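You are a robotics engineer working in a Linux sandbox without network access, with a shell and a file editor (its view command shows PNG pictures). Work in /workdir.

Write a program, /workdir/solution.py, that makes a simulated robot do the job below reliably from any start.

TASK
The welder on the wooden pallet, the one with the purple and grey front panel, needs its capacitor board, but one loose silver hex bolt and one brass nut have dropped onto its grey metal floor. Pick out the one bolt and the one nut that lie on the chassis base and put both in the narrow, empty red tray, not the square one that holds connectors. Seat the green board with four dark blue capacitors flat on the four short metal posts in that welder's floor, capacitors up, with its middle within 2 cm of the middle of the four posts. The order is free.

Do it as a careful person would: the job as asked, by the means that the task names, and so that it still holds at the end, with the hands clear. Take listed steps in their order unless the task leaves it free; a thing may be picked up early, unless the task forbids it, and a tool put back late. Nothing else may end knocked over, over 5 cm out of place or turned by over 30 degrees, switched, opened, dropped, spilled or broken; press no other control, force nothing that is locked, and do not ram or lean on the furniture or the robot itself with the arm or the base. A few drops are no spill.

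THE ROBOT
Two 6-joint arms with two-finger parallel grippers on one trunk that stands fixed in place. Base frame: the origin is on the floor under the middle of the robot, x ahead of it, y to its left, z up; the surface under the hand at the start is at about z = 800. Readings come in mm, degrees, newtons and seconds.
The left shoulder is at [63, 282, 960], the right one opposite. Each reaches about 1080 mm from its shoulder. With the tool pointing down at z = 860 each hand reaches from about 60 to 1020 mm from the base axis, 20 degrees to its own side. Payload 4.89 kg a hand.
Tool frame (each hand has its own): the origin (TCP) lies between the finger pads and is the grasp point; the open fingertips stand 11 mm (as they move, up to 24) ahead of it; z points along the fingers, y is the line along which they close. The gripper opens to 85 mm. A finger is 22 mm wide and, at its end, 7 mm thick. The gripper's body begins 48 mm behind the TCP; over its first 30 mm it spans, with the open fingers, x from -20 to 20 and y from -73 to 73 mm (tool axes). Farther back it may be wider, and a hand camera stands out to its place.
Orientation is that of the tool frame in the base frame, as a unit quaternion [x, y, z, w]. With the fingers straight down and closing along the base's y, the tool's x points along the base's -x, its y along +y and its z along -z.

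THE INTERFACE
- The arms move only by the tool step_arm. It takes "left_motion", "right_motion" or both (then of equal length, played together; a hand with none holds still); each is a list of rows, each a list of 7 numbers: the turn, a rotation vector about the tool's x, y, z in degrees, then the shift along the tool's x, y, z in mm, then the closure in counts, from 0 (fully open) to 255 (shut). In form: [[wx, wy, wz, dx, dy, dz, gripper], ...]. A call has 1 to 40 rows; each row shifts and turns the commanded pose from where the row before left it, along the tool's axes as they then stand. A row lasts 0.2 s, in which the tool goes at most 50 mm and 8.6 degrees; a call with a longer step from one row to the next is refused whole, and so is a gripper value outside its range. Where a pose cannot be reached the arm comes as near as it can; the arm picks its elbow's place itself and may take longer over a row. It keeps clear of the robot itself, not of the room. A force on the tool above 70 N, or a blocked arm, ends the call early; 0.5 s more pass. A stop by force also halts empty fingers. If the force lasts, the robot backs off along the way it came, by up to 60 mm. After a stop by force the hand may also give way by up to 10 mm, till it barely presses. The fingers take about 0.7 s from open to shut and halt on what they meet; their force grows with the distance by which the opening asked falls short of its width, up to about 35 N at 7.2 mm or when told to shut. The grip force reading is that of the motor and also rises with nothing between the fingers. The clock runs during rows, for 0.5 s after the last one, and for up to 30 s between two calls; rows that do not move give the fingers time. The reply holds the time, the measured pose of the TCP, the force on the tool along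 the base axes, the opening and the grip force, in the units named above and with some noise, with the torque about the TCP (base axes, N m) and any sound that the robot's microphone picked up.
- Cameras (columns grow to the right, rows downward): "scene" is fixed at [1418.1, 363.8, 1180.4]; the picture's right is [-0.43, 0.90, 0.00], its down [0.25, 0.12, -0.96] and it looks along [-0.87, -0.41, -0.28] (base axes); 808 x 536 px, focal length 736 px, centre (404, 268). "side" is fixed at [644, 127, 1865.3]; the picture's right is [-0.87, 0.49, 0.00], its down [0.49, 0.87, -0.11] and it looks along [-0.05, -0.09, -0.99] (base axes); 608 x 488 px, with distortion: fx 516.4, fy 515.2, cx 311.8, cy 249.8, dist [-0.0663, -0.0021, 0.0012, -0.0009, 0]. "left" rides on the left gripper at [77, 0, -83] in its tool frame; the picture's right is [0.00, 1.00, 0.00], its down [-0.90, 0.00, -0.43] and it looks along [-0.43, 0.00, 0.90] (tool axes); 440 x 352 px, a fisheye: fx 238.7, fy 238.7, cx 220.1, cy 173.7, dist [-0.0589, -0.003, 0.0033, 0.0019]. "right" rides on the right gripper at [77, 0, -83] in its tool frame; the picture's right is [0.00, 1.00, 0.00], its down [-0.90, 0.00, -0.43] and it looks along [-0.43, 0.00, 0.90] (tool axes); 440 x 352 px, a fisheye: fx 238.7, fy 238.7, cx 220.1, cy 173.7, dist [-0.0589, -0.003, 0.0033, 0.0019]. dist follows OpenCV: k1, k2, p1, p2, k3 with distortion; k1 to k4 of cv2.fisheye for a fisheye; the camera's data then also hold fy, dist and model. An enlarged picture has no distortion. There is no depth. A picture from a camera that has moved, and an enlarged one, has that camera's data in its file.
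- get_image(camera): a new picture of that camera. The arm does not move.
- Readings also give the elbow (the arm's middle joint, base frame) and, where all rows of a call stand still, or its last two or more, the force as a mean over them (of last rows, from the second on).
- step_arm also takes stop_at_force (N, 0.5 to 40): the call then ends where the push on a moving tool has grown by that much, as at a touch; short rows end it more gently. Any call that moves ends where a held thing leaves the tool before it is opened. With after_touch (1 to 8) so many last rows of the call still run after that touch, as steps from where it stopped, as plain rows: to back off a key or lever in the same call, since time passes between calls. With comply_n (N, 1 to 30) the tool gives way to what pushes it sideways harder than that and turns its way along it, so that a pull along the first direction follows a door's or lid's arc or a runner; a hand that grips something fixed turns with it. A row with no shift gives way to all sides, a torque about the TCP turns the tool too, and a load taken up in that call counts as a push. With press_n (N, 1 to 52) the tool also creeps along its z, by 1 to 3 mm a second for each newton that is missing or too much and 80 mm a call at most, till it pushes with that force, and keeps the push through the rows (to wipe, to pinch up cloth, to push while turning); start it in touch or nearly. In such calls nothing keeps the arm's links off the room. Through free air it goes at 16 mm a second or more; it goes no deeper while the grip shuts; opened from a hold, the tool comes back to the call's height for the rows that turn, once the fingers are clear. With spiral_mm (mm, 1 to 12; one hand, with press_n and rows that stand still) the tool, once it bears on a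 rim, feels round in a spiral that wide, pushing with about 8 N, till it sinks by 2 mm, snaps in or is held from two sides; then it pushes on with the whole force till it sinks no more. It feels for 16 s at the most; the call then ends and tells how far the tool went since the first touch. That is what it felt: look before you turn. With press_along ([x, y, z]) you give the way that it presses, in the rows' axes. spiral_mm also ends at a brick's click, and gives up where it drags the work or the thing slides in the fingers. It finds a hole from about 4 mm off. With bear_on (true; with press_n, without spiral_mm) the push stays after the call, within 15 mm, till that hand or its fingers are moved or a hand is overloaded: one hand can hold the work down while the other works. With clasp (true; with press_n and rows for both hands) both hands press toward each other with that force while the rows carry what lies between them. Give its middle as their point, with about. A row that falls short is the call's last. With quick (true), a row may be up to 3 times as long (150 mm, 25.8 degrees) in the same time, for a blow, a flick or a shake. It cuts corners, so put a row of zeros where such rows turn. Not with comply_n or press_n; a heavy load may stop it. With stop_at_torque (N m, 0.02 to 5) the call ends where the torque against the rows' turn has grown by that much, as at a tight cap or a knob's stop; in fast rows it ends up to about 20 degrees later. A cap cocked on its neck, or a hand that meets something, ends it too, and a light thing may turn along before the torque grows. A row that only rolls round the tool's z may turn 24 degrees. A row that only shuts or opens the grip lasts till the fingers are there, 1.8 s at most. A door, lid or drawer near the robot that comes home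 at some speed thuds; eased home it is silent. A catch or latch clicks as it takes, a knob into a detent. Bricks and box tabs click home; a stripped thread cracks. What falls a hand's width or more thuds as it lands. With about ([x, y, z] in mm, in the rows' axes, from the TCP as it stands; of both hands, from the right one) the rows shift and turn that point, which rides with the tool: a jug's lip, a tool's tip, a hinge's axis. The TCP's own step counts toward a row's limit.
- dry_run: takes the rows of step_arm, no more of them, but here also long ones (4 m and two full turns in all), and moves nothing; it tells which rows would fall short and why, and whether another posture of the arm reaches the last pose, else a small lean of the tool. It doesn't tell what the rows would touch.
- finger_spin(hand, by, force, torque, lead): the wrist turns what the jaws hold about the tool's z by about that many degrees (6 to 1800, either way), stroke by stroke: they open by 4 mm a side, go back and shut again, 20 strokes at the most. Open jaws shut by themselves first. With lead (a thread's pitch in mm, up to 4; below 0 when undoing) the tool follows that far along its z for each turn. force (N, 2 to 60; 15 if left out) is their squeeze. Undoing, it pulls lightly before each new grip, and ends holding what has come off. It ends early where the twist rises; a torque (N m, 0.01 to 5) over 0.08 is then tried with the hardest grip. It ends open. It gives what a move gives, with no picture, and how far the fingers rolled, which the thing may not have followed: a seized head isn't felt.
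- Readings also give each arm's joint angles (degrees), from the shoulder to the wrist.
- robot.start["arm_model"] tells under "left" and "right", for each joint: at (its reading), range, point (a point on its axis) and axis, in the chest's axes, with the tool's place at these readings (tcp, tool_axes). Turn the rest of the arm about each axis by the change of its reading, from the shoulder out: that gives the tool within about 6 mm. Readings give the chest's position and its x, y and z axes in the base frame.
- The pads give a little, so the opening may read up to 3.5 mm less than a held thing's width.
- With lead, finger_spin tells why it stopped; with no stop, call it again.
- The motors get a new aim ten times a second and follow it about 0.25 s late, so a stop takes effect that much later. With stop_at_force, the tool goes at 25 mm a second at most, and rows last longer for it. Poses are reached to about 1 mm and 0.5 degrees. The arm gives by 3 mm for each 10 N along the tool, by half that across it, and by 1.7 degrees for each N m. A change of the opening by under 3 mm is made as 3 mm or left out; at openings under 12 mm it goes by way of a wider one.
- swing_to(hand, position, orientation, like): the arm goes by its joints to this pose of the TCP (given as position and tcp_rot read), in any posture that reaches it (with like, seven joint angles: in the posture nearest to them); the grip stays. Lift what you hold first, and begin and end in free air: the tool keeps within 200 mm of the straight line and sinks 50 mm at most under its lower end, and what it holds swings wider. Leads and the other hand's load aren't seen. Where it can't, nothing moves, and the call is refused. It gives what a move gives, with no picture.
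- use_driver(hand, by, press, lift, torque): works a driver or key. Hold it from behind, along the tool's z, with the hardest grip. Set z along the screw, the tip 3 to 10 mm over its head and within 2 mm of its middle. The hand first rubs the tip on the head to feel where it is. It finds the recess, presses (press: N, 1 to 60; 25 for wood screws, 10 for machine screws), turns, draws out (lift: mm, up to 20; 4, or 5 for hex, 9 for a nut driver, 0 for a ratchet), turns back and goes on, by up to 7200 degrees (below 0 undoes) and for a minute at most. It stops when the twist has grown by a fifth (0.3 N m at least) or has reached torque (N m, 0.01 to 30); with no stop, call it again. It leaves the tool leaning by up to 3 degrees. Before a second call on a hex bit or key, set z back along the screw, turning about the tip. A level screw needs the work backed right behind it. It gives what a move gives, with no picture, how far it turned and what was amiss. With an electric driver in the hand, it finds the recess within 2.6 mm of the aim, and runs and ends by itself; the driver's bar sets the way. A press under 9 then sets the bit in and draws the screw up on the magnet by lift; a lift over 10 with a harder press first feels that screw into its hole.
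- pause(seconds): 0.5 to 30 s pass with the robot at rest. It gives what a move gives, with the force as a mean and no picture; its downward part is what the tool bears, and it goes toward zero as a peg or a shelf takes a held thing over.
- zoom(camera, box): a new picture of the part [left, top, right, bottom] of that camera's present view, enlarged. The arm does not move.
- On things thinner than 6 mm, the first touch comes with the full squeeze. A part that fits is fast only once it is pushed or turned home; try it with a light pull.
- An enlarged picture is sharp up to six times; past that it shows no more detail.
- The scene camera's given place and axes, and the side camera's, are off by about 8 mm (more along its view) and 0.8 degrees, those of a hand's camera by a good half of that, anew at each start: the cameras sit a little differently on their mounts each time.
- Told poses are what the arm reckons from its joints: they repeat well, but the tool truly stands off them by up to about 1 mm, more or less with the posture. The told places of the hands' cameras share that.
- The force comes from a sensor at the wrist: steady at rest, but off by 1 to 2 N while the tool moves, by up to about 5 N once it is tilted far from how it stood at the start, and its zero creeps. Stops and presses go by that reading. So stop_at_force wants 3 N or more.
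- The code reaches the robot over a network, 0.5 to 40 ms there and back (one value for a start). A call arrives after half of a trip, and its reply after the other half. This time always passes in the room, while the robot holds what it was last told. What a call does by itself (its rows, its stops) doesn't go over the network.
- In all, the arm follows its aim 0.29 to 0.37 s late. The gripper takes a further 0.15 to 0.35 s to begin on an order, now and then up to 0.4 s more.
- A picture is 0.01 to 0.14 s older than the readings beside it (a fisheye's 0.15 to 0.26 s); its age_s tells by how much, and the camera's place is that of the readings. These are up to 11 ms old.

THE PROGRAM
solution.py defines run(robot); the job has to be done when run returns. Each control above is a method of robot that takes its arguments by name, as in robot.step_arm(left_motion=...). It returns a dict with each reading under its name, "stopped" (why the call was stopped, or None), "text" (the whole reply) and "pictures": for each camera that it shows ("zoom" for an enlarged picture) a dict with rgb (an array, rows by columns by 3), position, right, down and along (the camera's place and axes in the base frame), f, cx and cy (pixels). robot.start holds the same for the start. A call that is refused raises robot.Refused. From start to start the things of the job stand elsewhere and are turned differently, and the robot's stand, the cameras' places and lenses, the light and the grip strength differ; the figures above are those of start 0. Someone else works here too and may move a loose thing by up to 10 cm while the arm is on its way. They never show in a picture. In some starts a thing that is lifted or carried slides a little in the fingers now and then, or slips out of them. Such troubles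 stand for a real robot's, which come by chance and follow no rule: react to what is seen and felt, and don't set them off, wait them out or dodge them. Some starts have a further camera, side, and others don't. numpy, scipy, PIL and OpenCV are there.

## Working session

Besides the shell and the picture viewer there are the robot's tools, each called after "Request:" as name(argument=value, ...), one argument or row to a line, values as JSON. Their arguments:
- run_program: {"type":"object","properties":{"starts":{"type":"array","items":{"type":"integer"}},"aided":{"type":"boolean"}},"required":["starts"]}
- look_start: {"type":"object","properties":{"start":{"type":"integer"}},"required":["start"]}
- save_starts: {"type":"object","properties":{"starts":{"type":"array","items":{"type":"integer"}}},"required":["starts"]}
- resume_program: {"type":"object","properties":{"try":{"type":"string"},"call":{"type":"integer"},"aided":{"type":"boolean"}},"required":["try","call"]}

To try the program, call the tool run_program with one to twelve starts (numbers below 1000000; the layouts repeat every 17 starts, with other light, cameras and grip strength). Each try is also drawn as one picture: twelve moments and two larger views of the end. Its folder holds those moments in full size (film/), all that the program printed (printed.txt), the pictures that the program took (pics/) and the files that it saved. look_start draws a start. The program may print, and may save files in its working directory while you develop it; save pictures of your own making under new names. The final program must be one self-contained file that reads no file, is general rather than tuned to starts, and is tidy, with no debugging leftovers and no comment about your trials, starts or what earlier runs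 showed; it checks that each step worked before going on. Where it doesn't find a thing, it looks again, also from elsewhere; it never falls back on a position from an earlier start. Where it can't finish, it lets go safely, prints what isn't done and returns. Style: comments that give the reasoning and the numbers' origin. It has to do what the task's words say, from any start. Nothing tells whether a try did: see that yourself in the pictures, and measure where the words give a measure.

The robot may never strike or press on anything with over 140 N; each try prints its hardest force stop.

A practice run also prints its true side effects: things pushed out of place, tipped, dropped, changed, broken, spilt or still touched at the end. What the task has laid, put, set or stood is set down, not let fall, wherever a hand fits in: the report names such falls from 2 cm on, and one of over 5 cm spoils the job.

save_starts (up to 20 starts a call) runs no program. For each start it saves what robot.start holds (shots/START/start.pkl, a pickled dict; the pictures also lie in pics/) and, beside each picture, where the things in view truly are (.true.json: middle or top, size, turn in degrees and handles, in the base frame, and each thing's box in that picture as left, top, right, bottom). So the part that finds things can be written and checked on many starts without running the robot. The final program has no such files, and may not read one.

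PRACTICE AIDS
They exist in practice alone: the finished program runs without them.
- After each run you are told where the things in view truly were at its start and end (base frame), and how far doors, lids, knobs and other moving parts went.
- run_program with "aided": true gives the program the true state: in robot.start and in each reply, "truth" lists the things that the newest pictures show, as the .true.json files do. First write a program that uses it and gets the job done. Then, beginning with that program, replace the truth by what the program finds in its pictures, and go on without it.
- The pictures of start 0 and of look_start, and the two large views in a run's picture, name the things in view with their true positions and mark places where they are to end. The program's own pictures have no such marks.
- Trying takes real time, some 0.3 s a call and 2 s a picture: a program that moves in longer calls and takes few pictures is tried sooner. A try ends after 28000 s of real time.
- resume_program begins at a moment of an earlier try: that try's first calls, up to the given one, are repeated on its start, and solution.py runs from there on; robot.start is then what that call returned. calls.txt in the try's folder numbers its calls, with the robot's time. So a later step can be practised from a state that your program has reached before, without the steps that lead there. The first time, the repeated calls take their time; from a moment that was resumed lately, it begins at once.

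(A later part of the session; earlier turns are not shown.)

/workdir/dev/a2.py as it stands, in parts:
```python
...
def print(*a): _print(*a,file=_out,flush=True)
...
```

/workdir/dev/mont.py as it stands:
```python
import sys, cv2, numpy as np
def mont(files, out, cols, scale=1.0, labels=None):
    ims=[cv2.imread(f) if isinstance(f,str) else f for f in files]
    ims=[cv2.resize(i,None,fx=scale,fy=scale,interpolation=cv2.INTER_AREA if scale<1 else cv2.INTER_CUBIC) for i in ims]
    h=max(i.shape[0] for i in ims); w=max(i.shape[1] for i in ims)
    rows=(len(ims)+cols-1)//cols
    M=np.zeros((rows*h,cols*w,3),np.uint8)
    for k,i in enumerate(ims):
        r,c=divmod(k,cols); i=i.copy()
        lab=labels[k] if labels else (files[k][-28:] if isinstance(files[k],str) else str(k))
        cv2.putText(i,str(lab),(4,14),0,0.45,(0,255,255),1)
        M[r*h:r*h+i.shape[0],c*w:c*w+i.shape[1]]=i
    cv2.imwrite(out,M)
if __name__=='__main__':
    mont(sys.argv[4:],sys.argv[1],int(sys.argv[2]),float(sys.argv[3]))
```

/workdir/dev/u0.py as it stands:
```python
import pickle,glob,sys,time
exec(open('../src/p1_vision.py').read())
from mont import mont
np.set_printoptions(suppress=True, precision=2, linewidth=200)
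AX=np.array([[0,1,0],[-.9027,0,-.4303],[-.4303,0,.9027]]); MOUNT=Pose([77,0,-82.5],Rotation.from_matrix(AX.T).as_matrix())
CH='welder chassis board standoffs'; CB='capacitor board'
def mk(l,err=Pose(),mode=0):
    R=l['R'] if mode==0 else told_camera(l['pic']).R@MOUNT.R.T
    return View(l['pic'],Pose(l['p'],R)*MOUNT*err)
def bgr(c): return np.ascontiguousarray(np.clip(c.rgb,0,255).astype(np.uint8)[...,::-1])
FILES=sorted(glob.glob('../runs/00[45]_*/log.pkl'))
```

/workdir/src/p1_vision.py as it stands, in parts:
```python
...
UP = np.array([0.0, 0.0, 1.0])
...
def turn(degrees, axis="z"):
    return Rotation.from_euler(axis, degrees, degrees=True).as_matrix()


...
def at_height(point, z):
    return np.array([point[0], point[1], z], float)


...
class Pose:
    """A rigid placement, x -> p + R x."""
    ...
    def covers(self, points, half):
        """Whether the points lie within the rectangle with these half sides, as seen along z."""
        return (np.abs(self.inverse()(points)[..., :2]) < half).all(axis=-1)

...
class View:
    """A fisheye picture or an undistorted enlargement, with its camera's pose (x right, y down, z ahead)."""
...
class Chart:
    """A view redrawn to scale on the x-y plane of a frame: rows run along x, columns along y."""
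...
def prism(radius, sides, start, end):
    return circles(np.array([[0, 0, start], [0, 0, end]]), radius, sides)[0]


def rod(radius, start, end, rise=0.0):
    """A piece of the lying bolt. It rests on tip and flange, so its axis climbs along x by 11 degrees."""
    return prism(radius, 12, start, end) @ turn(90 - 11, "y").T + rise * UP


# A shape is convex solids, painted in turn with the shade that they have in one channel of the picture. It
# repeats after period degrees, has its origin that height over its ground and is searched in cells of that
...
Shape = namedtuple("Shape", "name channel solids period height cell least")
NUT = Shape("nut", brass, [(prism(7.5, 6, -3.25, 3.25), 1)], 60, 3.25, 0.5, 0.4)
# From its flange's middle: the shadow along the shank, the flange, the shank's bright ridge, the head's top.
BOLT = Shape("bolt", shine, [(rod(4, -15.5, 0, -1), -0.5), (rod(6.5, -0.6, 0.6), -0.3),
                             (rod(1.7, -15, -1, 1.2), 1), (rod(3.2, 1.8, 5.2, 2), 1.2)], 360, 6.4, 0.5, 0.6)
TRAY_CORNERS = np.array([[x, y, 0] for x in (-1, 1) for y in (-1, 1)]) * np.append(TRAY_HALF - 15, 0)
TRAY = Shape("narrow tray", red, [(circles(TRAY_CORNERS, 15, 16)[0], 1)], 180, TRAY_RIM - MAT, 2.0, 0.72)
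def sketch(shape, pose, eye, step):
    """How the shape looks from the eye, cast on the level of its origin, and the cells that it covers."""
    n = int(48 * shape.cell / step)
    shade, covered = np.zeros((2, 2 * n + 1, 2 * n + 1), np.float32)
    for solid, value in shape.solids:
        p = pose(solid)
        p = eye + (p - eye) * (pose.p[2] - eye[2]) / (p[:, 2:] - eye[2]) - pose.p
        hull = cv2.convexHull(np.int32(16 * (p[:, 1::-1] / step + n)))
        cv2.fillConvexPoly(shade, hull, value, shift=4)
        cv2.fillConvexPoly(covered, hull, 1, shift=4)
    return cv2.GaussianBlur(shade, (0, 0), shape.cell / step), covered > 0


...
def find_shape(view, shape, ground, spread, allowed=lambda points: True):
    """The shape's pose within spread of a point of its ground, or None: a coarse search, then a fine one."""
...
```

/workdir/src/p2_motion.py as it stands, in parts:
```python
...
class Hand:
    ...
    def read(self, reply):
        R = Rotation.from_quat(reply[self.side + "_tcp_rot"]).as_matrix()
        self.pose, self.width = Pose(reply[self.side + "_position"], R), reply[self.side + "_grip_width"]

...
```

```bash
cd /workdir; cut -c1-200 runs/006_start2/trace.txt | head -150
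```

```text
   0.0  > use ( )
   1.7    step l 5  P([ 613.3  273.8 1067.8] y-0.0 t180.0) tipz 1056.8 w 85.2 F [0.1, -0.1, 0.0]  
   5.3    step l 15  P([ 329.3  619.9 1149.1] y29.9 t179.7) tipz 1138.1 w 85.2 F [0.5, -0.2, 0.1]  
   7.3    step r 7  P([ 479.7 -199.4 1150.3] y-0.0 t180.0) tipz 1139.3 w 85.2 F [1.1, 0.4, 0.4]  
   7.3  > calibrate ()
   7.3    > locate_board ()
  10.6      step r 13  P([ 470.5   79.4 1169.6] y-0.1 t178.3) tipz 1158.9 w 85.2 F [0.7, 0.0, 0.0]  
  10.6      look 0
  10.6      look 1
  10.6      find_board ( P([508.8  88.4 800. ] y-0.0 t0.0) 20) -> P([506.2  88.1 807.4] y0.2 t0.3) share 0.95 0.86
  14.4    step r 15  P([505.1  86.5 934.6] y-69.8 t170.0) tipz 925.7 w 85.2 F [0.3, 0.2, 0.3]  
  14.4    look 2
  14.4    find_board ( P([506.2  88.1 807.4] y0.2 t0.3) 20) -> P([505.3  86.6 806.7] y0.1 t0.2) share 0.97 0.93
  18.1    step r 15  P([453.2  88.5 922.8] y-0.1 t164.8) tipz 909.3 w 85.2 F [-0.4, 0.0, -0.1]  
  18.1    look 3
  18.1    find_board ( P([506.2  88.1 807.4] y0.2 t0.3) 20) -> P([503.7  87.4 806.7] y0.2 t0.4) share 0.99 0.99
  21.8    step r 15  P([506.8  88.7 934.5] y69.9 t170.2) tipz 925.5 w 85.2 F [0.5, -0.2, 0.4]  
  21.8    look 4
  21.8    find_board ( P([506.2  88.1 807.4] y0.2 t0.3) 20) -> P([506.3  89.2 806.6] y0.1 t0.5) share 0.85 1.09
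  25.5    step r 15  P([463.6  87.8 977.1] y-0.2 t179.6) tipz 966.1 w 85.2 F [0.2, 0.1, 0.0]  
  25.5    look 5
  25.5    find_board ( P([506.2  88.1 807.4] y0.2 t0.3) 20) -> P([505.5  87.1 807. ] y0.1 t0.3) share 0.97 1.07
  25.5    solve_mount ((P([505.3  86.6 806.7] y0.1 t0.2) share 0.97 P([503.7  87.4 806.7] y0.2 t0.4) share 0.99 P([506.3  89.2 806.6] y0.1 t0.5) share 0.85)) -> (P([ 0.7 -1.8  5.8] y0.1 t0.3) P([505.3
  25.5  > locate_welder ()
  29.3    step r 15  P([ 740.9  -99.6 1109.7] y0.0 t172.1) tipz 1097.3 w 85.2 F [-0.5, 0.5, 0.0]  
  29.3    look 6
  29.3    find_posts ( P([ 900. -100.  820.] y-0.0 t0.0) 100 range(-30, 31)) -> P([ 911.2 -115.4  820. ] y4.0 t0.0) 0.77
  31.4    step r 7  P([ 599.7 -100.7 1090. ] y0.1 t171.9) tipz 1077.5 w 85.2 F [0.1, 0.7, 0.1]  
  34.4    step r 12  P([ 811.5 -121.   969.6] y4.3 t171.7) tipz 957.1 w 85.2 F [0.2, 0.1, 0.1]  
  34.4    look 7
  34.4    find_posts ( P([ 911.2 -115.4  820. ] y4.0 t0.0) 10 [-3.  -2.8 -2.5 -2.2 -2.  -1.8 -1.5 -1.2 -1.  -0.8 -0.5 -0.2  0.   0.2  0.5  0.8  1.   1.2  1.5  1.8  2.   2.2  2.5  2.8  3. ]) -> P([ 911
  34.4  > locate_board ()
  38.4    step r 16  P([470.8  55.9 957.6] y41.3 t175.1) tipz 945.7 w 85.2 F [0.1, -0.1, 0.3]  
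  38.4    look 8
  38.4    find_board ( P([505.3  88.  800.2] y0.0 t0.0) 110) -> P([504.6  87.8 801.1] y0.0 t0.4) share 0.85 0.85
  38.4  > locate_tray ()
  41.3    step r 11  P([ 469.6   80.6 1169.6] y0.2 t178.0) tipz 1159.0 w 85.2 F [0.0, 0.2, -0.6]  
  41.3    look 9
  41.3    find_shape ( narrow tray [450.  80. 800.] (300 500)) -> P([637. 416. 822.] y115.0 t0.0) 0.85 0.85
  41.3  > locate_part ( nut None)
  46.1    step r 18  P([ 811.4 -123.7  970. ] y4.2 t172.2) tipz 957.6 w 85.2 F [0.0, 0.2, -0.2]  
  46.1    look 10
  46.1    find_shape ( nut [ 911.2 -115.7  810. ] 115) -> P([ 906.5 -151.5  813.2] y-2.5 t0.0) 0.87 0.90
  46.1  > use ( )
  46.1  > pick ( nut P([ 906.5 -151.5  813.2] y-2.5 t0.0))
  48.8    step r 7  P([ 893.4 -152.1  925.4] y0.3 t170.0) tipz 912.6 w 85.2 F [-0.8, 0.6, 0.0]  
  50.5    step r 1  P([ 893.4 -152.   925.5] y0.3 t170.0) tipz 900.5 w 33.2 F [-0.7, 0.6, -0.1]  
  52.1    step r 5  P([ 900.7 -151.8  884.8] y0.3 t170.0) tipz 859.8 w 33.2 F [-0.1, 0.9, 0.0]  
  52.1    look 11
  52.1    find_shape ( nut [ 906.5 -151.5  810. ] 20) -> P([ 906.2 -152.   813.2] y2.5 t0.0) 0.88 0.89
  53.7    step r 4  P([ 906.6 -151.6  849.7] y0.9 t170.0) tipz 824.7 w 33.2 F [0.0, 0.7, 0.5]  
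  53.7    look 12
  53.7    find_shape ( nut [ 906.2 -152.   810. ] 20) -> P([ 906.  -152.   813.2] y-0.0 t0.0) 0.90 0.91
  55.1    step r 3  P([ 908.8 -151.9  847.1] y0.9 t170.0) tipz 822.1 w 33.2 F [-0.1, 0.5, 0.0]  
  58.0    step r 13 {'stop_at_force': 4} P([ 908.9 -151.8  834.8] y0.3 t170.1) tipz 809.8 w 33.2 F [-0.1, 0.3, 0.7] stopped in row 12 (right hand): the force on the tool changed by as much as was aske
  60.3    step r 3  P([ 909.2 -151.7  836.8] y0.3 t170.0) tipz 811.8 w 33.2 F [0.4, 0.4, -0.2]  
  61.8    step r 1  P([ 909.2 -151.7  836.7] y0.3 t170.0) tipz 810.7 w 12.8 F [0.4, 0.7, -0.3]  
  63.4    step r 5  P([ 908.9 -151.8  867.6] y0.3 t170.0) tipz 841.6 w 12.8 F [-0.3, 0.4, -0.7]  
  63.4  > deliver ( nut)
  72.9    step r 41  P([637.1 389.7 871.3] y47.6 t153.8) tipz 844.5 w 12.8 F [-1.2, 0.2, -0.8]  
  72.9    look 13
  72.9    find_shape ( narrow tray [637. 416. 800.] 120) -> P([638. 416. 822.] y115.0 t0.0) 0.83 0.85
  72.9    > put ( P([637.7 390.8 830.8] y47.5 t154.0))
  77.4      step r 19 {'stop_at_force': 4} P([637.3 391.  832.8] y47.5 t154.1) tipz 806.0 w 12.8 F [-0.7, 0.6, 0.8] stopped in row 19 (right hand): the force on the tool changed by as much as was aske
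  79.7      step r 3  P([637.3 391.1 834. ] y47.5 t154.1) tipz 807.2 w 12.8 F [-0.9, 0.8, -0.3]  
  80.9      step r 1  P([637.3 391.1 834. ] y47.5 t154.1) tipz 807.4 w 22.4 F [-1.0, 0.6, -0.1]  
  83.3      step r 9  P([607.6 358.8 925.2] y47.5 t154.1) tipz 898.6 w 22.4 F [-0.4, 0.5, -0.7]  
  83.3  > locate_part ( nut [608.1 359.3 898.6])
  85.6    step r 8  P([561.  310.2 955.1] y45.1 t174.9) tipz 930.0 w 22.4 F [0.5, 0.0, 0.3]  
  87.2    step r 1  P([561.  310.2 955.1] y45.1 t174.9) tipz 943.0 w 84.8 F [0.3, -0.1, 0.3]  
  87.2    look 14
  87.2    find_shape ( nut [608.1 359.3 800. ] 70) -> P([643.3 397.3 803.2] y55.0 t0.0) 0.87 0.90
  87.2  > use ( )
  87.2  > locate_board ()
  90.5    step r 12  P([468.5  55.6 955.6] y41.6 t175.1) tipz 943.5 w 84.8 F [0.4, 0.5, 0.1]  
  90.5    look 15
  90.5    find_board ( P([504.6  87.8 801.1] y0.0 t0.0) 110) -> P([504.6  87.5 801.1] y0.1 t0.3) share 0.87 0.85
  90.5  > locate_tray ()
  93.5    step r 11  P([ 470.2   79.6 1170.7] y0.1 t178.0) tipz 1159.9 w 84.8 F [0.4, 0.3, 0.0]  
  93.5    look 16
  93.5    find_shape ( narrow tray [450.  80. 800.] (300 500)) -> P([636. 415. 822.] y115.0 t0.0) 0.84 0.84
  93.5  > locate_part ( bolt None)
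  98.3    step r 18  P([ 810.9 -124.6  970.5] y3.8 t172.3) tipz 957.9 w 84.8 F [-0.9, 0.1, -0.1]  
  98.3    look 17
  98.3    find_shape ( bolt [ 911.2 -115.7  810. ] 115) -> P([902.2 -96.5 816.4] y2.5 t0.0) 0.78 0.79
  98.3  > use ( )
 104.1    step r 17  P([ 449.3 -249.6 1148.7] y0.5 t179.7) tipz 1137.5 w 84.8 F [0.3, -0.4, -0.4]  
 107.5    step r 14  P([ 326.9 -619.6 1151.5] y-30.4 t179.8) tipz 1140.4 w 84.8 F [0.5, -0.2, 0.2]  
 111.2    step l 15  P([ 479.8  200.  1149.6] y0.1 t179.7) tipz 1138.6 w 85.2 F [0.4, 0.1, 0.0]  
 111.2  > calibrate ()
 111.2    > locate_board ()
 114.0      step l 11  P([462.4 112.2 949.1] y-29.6 t175.1) tipz 937.2 w 85.2 F [0.3, 0.1, 0.3]  
 114.0      look 18
 114.0      find_board ( P([504.6  87.5 801.1] y0.1 t0.0) 110) -> P([513.5  88.2 803.3] y-0.4 t0.4) share 0.95 0.77
 116.9    step l 11  P([512.4  88.2 930.4] y-70.3 t170.2) tipz 921.4 w 85.2 F [0.0, 0.1, 0.3]  
 116.9    look 19
 116.9    find_board ( P([513.5  88.2 803.3] y-0.4 t0.4) 20) -> P([511.6  81.8 800.6] y-0.5 t0.2) share 0.96 0.90
 120.7    step l 15  P([459.8  87.4 917.9] y0.0 t165.2) tipz 904.4 w 85.2 F [0.1, 0.4, 0.7]  
 120.7    look 20
 120.7    find_board ( P([513.5  88.2 803.3] y-0.4 t0.4) 20) -> P([512.3  91.9 803.8] y-0.5 t0.2) share 0.98 1.04
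 124.4    step l 15  P([514.2  88.  930.1] y70.0 t169.9) tipz 921.2 w 85.2 F [0.0, -0.1, -0.4]  
 124.4    look 21
 124.4    find_board ( P([513.5  88.2 803.3] y-0.4 t0.4) 20) -> P([503.8  96.8 800.3] y-0.5 t0.3) share 0.86 1.02
 128.1    step l 15  P([469.3  87.2 973.7] y-0.1 t179.9) tipz 962.7 w 85.2 F [0.3, 0.2, -0.2]  
 128.1    look 22
 128.1    find_board ( P([513.5  88.2 803.3] y-0.4 t0.4) 20) -> P([512.8  92.2 802. ] y-0.4 t0.3) share 0.96 1.06
 128.1    solve_mount ((P([511.6  81.8 800.6] y-0.5 t0.2) share 0.96 P([512.3  91.9 803.8] y-0.5 t0.2) share 0.98 P([503.8  96.8 800.3] y-0.5 t0.3) share 0.86)) -> (P([-4.5 -6.6 -2.4] y-0.2 t0.2) P([5
 128.1  > pick ( bolt P([902.2 -96.5 816.4] y2.5 t0.0))
 132.4    step l 18  P([852.1 -96.  926. ] y0.6 t153.8) tipz 911.3 w 85.2 F [-0.3, 0.8, 0.9]  
 134.1    step l 1  P([852.1 -96.  926. ] y0.6 t153.8) tipz 900.1 w 32.8 F [-0.1, 0.8, 1.1]  
 135.7    step l 5  P([872.1 -96.9 886.3] y0.6 t154.2) tipz 860.4 w 32.8 F [0.0, 0.5, 0.9]  
 135.7    look 23
 135.7    find_shape ( bolt [902.2 -96.5 810. ] 20) -> P([902.  -96.5 816.4] y-0.0 t0.0) 0.65 0.65
 137.5    step l 4  P([888.2 -97.4 850.9] y0.1 t153.9) tipz 825.0 w 32.8 F [-0.2, 0.8, 1.2]  
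 137.5    look 24
 137.5    find_shape ( bolt [902.  -96.5 810. ] 20) -> None 0.56 0.57
 137.5    !! pick Setback("the bolt isn't where it was")
 137.5  > let_go ()
 140.1    step l 8  P([851.6 -97.8 925. ] y0.1 t153.8) tipz 899.1 w 32.8 F [0.2, 0.9, 0.5]  
 141.7    step l 1  P([851.7 -97.7 925. ] y0.2 t153.9) tipz 910.3 w 85.2 F [0.1, 0.8, 0.5]  
 141.7  > locate_part ( bolt [902.2 -96.5 816.4])
 143.7    step l 7  P([ 776.3 -102.8  970.4] y4.0 t171.9) tipz 957.9 w 85.2 F [0.4, 0.1, 0.3]  
 143.7    look 25
 143.7    find_shape ( bolt [902.2 -96.5 810. ] 70) -> P([902.2 -97.  816.4] y-0.0 t0.0) 0.76 0.75
 143.7  > use ( )
 143.7  > pick ( bolt P([902.2 -97.  816.4] y-0.0 t0.0))
 146.5    step l 7  P([852.4 -97.8 925.1] y0.7 t154.2) tipz 910.4 w 85.2 F [-0.3, 0.9, 0.7]  
 148.2    step l 1  P([852.4 -97.8 925.1] y0.7 t154.2) tipz 899.2 w 32.8 F [-0.4, 1.0, 0.7]  
 149.8    step l 5  P([871.2 -97.4 885.3] y0.1 t153.9) tipz 859.4 w 32.8 F [0.0, 0.8, 1.1]  
 149.8    look 26
 149.8    find_shape ( bolt [902.2 -97.  810. ] 20) -> P([902.5 -97.  816.4] y-0.0 t0.0) 0.65 0.65
 151.6    step l 4  P([888.7 -96.7 850.8] y0.6 t153.9) tipz 824.9 w 33.2 F [-0.2, 1.0, 1.3]  
 151.6    look 27
 151.6    find_shape ( bolt [902.5 -97.  810. ] 20) -> None 0.56 0.57
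 151.6    !! pick Setback("the bolt isn't where it was")
 151.6  > let_go ()
 154.2    step l 8  P([852.5 -97.3 925.6] y0.6 t153.8) tipz 899.7 w 33.2 F [-0.1, 0.7, 0.8]  
 155.8    step l 1  P([852.5 -97.3 925.5] y0.6 t153.8) tipz 910.8 w 85.2 F [0.0, 0.6, 0.6]  
 155.8  > locate_part ( bolt [902.2 -97.  816.4])
 157.8    step l 7  P([ 776.9 -104.   970.7] y4.1 t172.1) tipz 958.3 w 85.2 F [0.5, 0.4, 0.0]  
 157.8    look 28
 157.8    find_shape ( bolt [902.2 -97.  810. ] 70) -> P([901.7 -97.2 816.4] y-0.0 t0.0) 0.76 0.75
 157.8  > use ( )
 157.8  > pick ( bolt P([901.7 -97.2 816.4] y-0.0 t0.0))
 160.6    step l 7  P([851.5 -97.5 924.6] y0.2 t154.2) tipz 909.9 w 85.2 F [-0.3, 0.5, 1.1]  
 162.3    step l 1  P([851.5 -97.5 924.6] y0.2 t154.2) tipz 898.7 w 32.8 F [-0.4, 0.8, 0.9]  
 163.9    step l 5  P([871.2 -98.  886. ] y0.7 t153.8) tipz 860.1 w 32.8 F [-0.1, 0.6, 1.1]  
 163.9    look 29
 163.9    find_shape ( bolt [901.7 -97.2 810. ] 20) -> P([902.5 -97.  816.4] y-0.0 t0.0) 0.65 0.65
 165.7    step l 4  P([888.9 -96.4 850.5] y0.1 t154.3) tipz 824.6 w 32.8 F [-0.2, 0.8, 1.1]  
```

```bash
cd /workdir/dev; cat > w0.py <<'E'
from u0 import *
def load(run): return pickle.load(open(glob.glob('../runs/%s/log.pkl'%run)[0],'rb'))
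def vw(l): return View(l['pic'],Pose(*l['cam']))
E
cat > w1.py <<'E'
from w0 import *
L=load('006_start2'); ims=[]
for k in (23,24):
    v=vw(L[k]); P=Pose([902.2,-96.8,816.4]); ims.append(bgr(v)); ims.append(bgr(Chart(v,P,24,.11)))
    sh,cov=sketch(BOLT,P,v.camera.p,.11); ims.append(cv2.cvtColor(np.uint8(128+100*sh),8))
mont(ims,'m1.png',3,1)
E
python3 w1.py
```

```text
(no output)
```

View /workdir/dev/m1.png

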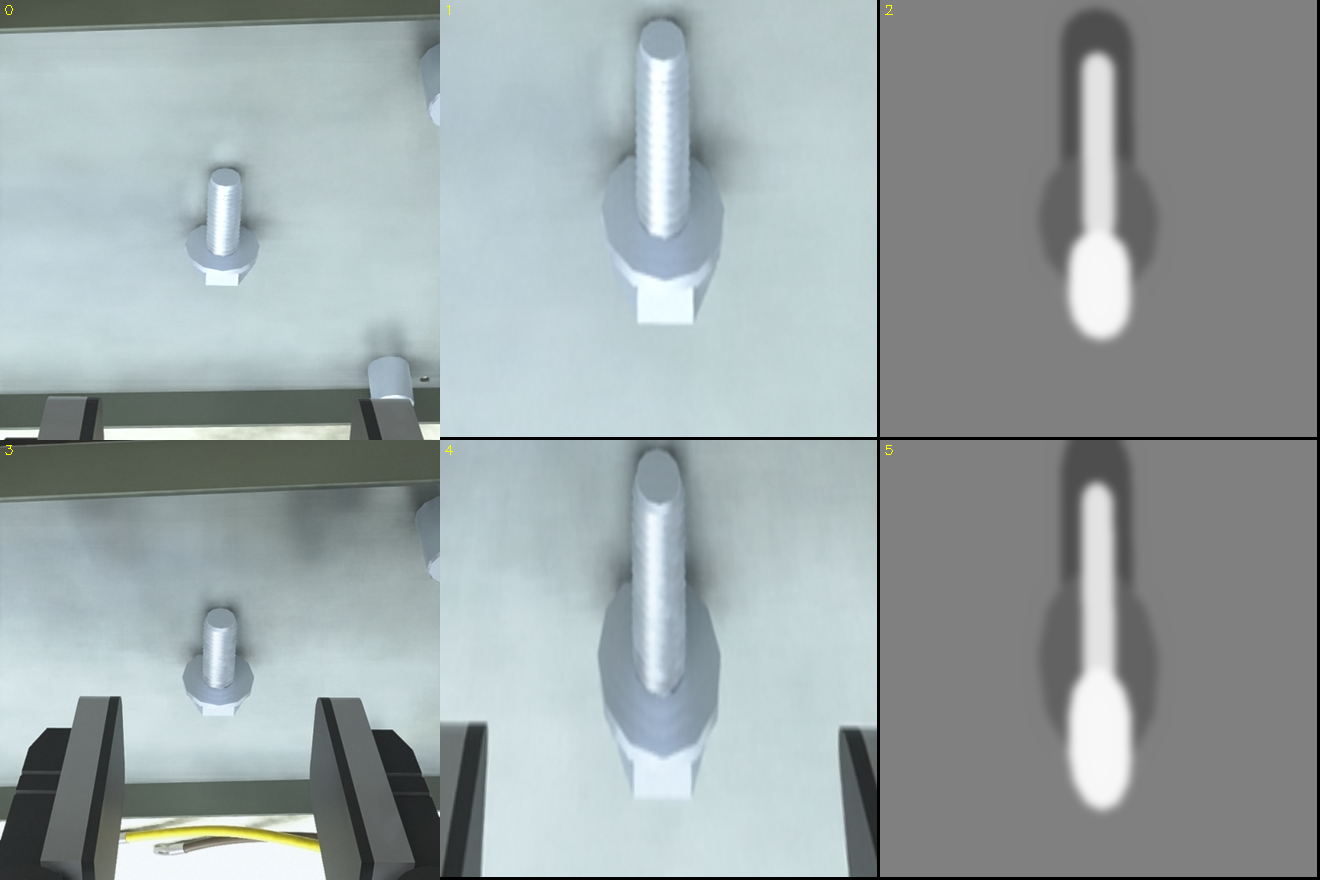

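View /workdir/runs/006_start0/film.png

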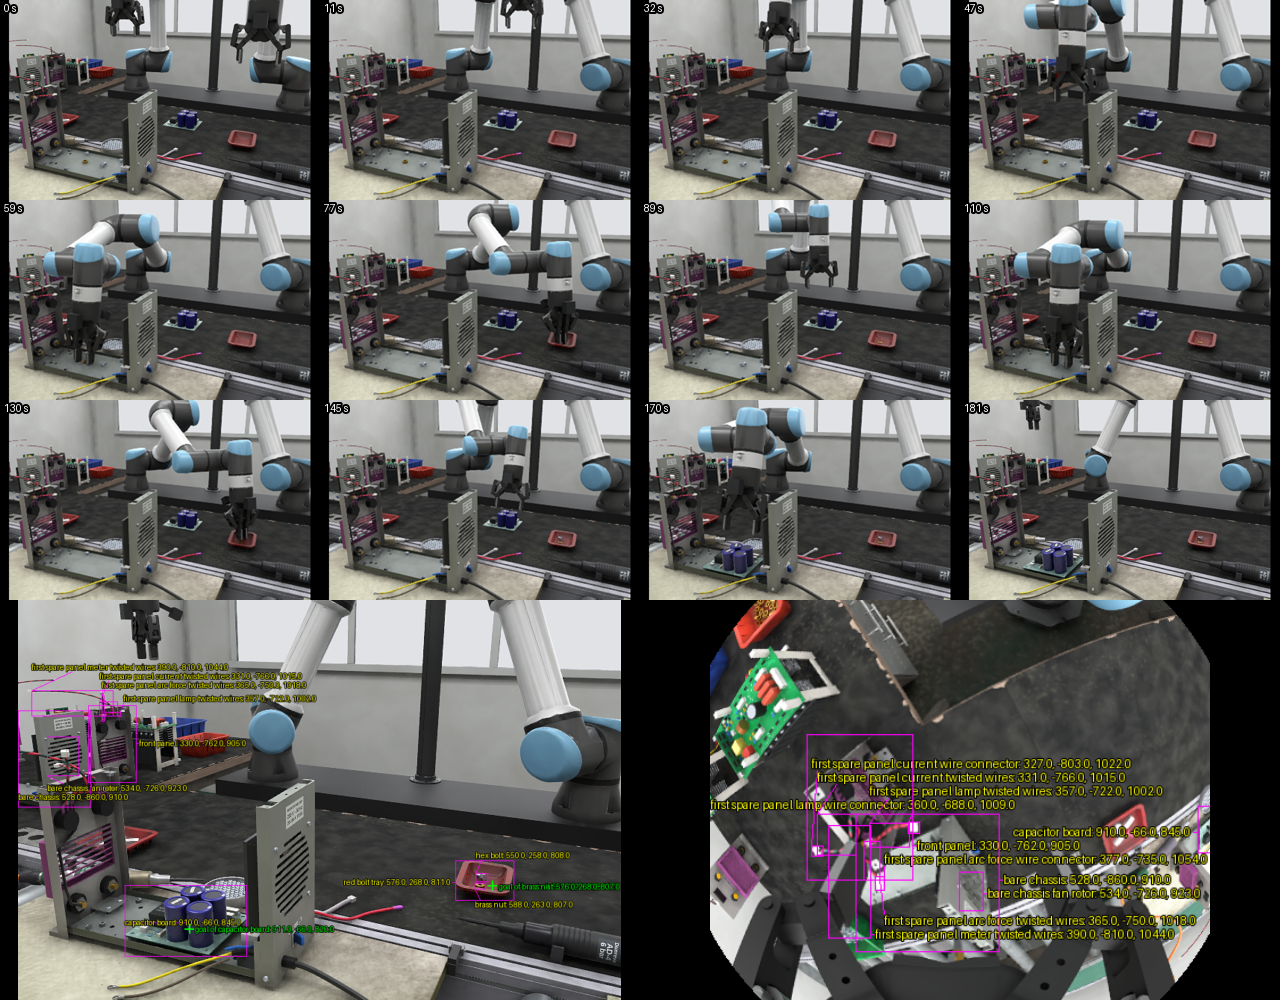

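```bash
cd /workdir/src; python3 - <<'E'
s=open('p1_vision.py').read()
a=s.index('def rod('); b=s.index('# A shape is convex')
s=s[:a]+'''def on_bolt(solid):
    """From axes along the bolt to level ones. It rests on tip and flange, so it climbs by 11 degrees."""
    return solid @ turn(90 - 11, "y").T


def strip(width, start, end, height):
    """A flat strip along the bolt, that high over its axis."""
    return on_bolt(np.array([[-height, y, z] for y in (-width / 2, width / 2) for z in (start, end)]))


'''+s[b:]
a=s.index("# From its flange's middle"); b=s.index("TRAY_CORNERS")
s=s[:a]+'''# From its flange's middle: the shank with its shadow, the flange, the shank's bright ridge, the head's top.
BOLT = Shape("bolt", shine, [(on_bolt(prism(3.7, 12, -15.5, 0)) - 0.7 * UP, -0.5),
                             (on_bolt(prism(6.5, 12, -0.6, 0.6)), -0.4),
                             (strip(3.4, -15, -0.6, 3), 1), (strip(6, 0.6, 5, 5), 1.2)], 360, 6.4, 0.5, 0.6)
'''+s[b:]
s=s.replace("    for solid, value in shape.solids:\n","    for solid, value in sorted(shape.solids, key=lambda s: -np.linalg.norm(pose(s[0].mean(axis=0)) - eye)):\n")
s=s.replace("painted in turn with","painted from far to near with")
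open('p1_vision.py','w').write(s)
E
cd ../dev; cat > u4.py <<'E'
from w0 import *
import u0
E=pickle.load(open('errs.pkl','rb')); last=[]
m0=u0.match
def g(*a,**k):
    r=m0(*a,**k); last.append(r[0]); return r
u0.match=g
B=BOLT._replace(least=0.01)
L=load('006_start2')
for k in (17,23,24,25): P=find_shape(vw(L[k]),B,np.array([902,-97,810.]),20); print(k,'%.2f'%last[-1],P.p,P.yaw)
for f in FILES:
   L=pickle.load(open(f,'rb')); e=Pose(*E[f]); out=f[8:19]; name='hex bolt'
   for tag in ('chassis','hover ','near ','tray after'):
    ll=[l for l in L if l['tag'] in (tag,tag+name)]
    if not ll: continue
    l=ll[-1]; v=mk(l,e); C,yaw,_=l['T'][name]; W=Pose(at_height(l['T'][CH][0],810),turn(4)); Y=Pose(at_height(l['T']['red bolt tray'][0],804),turn(l['T']['red bolt tray'][1]+90))
    floor=lambda P:W.covers(P,(53,115))
    if tag[:2]=='ch': g_,h,al=W.p,(60,120),floor
    elif tag[0]=='t': g_,h,al=Y.p,55,lambda P:Y.covers(P,(48,30))
    else: g_,h,al=at_height(C,810),20,floor
    P=find_shape(v,B,g_,h,al); val=last[-1]; v2=0
    if tag[0] in 'ct': find_shape(v,B,g_,h,lambda Q:al(Q)&(np.linalg.norm((Q-C)[...,:2],axis=-1)>25)); v2=last[-1]
    d=P([-5,0,0])-C
    out+=' | %.2f/%.2f %4.1f %4.1f %3.0f'%(val,v2,d[0],d[1],P.yaw)
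   print(out)
E
export OMP_NUM_THREADS=1; time timeout 500 python3 u4.py
```

```text
17 0.81 [901.5 -97.  816.4] -0.0
23 0.69 [901.  -96.5 816.4] -0.0
24 0.64 [901.  -97.  816.4] -0.0
25 0.79 [901.25 -97.25 816.4 ] -0.0
004_start4/ | 0.76/0.57 -1.0  0.0  -0 | 0.78/0.00 -1.0  0.0  -0 | 0.78/0.00 -0.8  0.0  -0 | 0.77/0.57 -0.1 -0.9  48
005_start0/ | 0.77/0.59 -1.5 -0.5  -0 | 0.78/0.00 -1.5 -0.2  -0 | 0.78/0.00 -0.5  0.0  -0 | 0.76/0.56 -1.4 -0.7  48
005_start1/ | 0.83/0.59 -1.5  0.5  -0 | 0.82/0.00 -1.8  0.5  -0 | 0.80/0.00 -1.5  0.7  -2 | 0.77/0.51 -2.2 -1.4  42
005_start10 | 0.78/0.58 -0.2 -0.8  -0 | 0.81/0.00 -1.0 -0.2  -0 | 0.80/0.00 -0.5 -0.2  -0 | 0.76/0.50 -0.4 -1.4  48
005_start11 | 0.75/0.58 -1.8  0.0  -0 | 0.77/0.00 -1.5 -0.2  -0 | 0.77/0.00 -1.0  0.0  -0 | 0.76/0.61 -1.9 -1.9  42
005_start12 | 0.77/0.55 -1.8  0.2  -0 | 0.75/0.00 -1.0  0.5  -0 | 0.74/0.00  0.0  0.5  -0 | 0.78/0.57 -0.2 -0.9  32
005_start2/ | 0.79/0.58 -0.8 -0.2  -0
005_start3/ | 0.73/0.58 -1.0 -0.2  -0 | 0.79/0.00 -0.8  0.0  -0 | 0.79/0.00 -0.8  0.0  -0 | 0.73/0.46 -1.1 -0.4  35
005_start5/ | 0.79/0.58 -0.8 -0.2  -0 | 0.80/0.00 -0.8  0.0  -0 | 0.81/0.00 -0.2 -0.2  -0 | 0.77/0.55 -0.9 -0.6  42
005_start6/ | 0.77/0.58 -0.8  0.5  -0 | 0.74/0.00 -0.5  0.2  -0 | 0.78/0.00  0.0  0.0  -0 | 0.71/0.59 -0.9 -2.1  42
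005_start7/ | 0.79/0.57 -1.8  0.0  -0 | 0.80/0.00 -1.8  0.5  -0 | 0.80/0.00 -1.2  0.2  -0 | 0.79/0.54 -1.3 -1.0  53
005_start8/ | 0.78/0.57 -2.2  0.2  -0 | 0.80/0.00 -1.8 -0.2  -0 | 0.79/0.00 -1.2 -0.2   2 | 0.79/0.51 -0.8 -1.5  45
005_start9/ | 0.79/0.57 -1.2  0.2  -0 | 0.79/0.00 -1.0  0.2  -0 | 0.80/0.00 -1.2  0.2  -0 | 0.77/0.58 -1.2 -0.9  68
real	0m53.641s
user	0m49.522s
sys	0m0.343s
```

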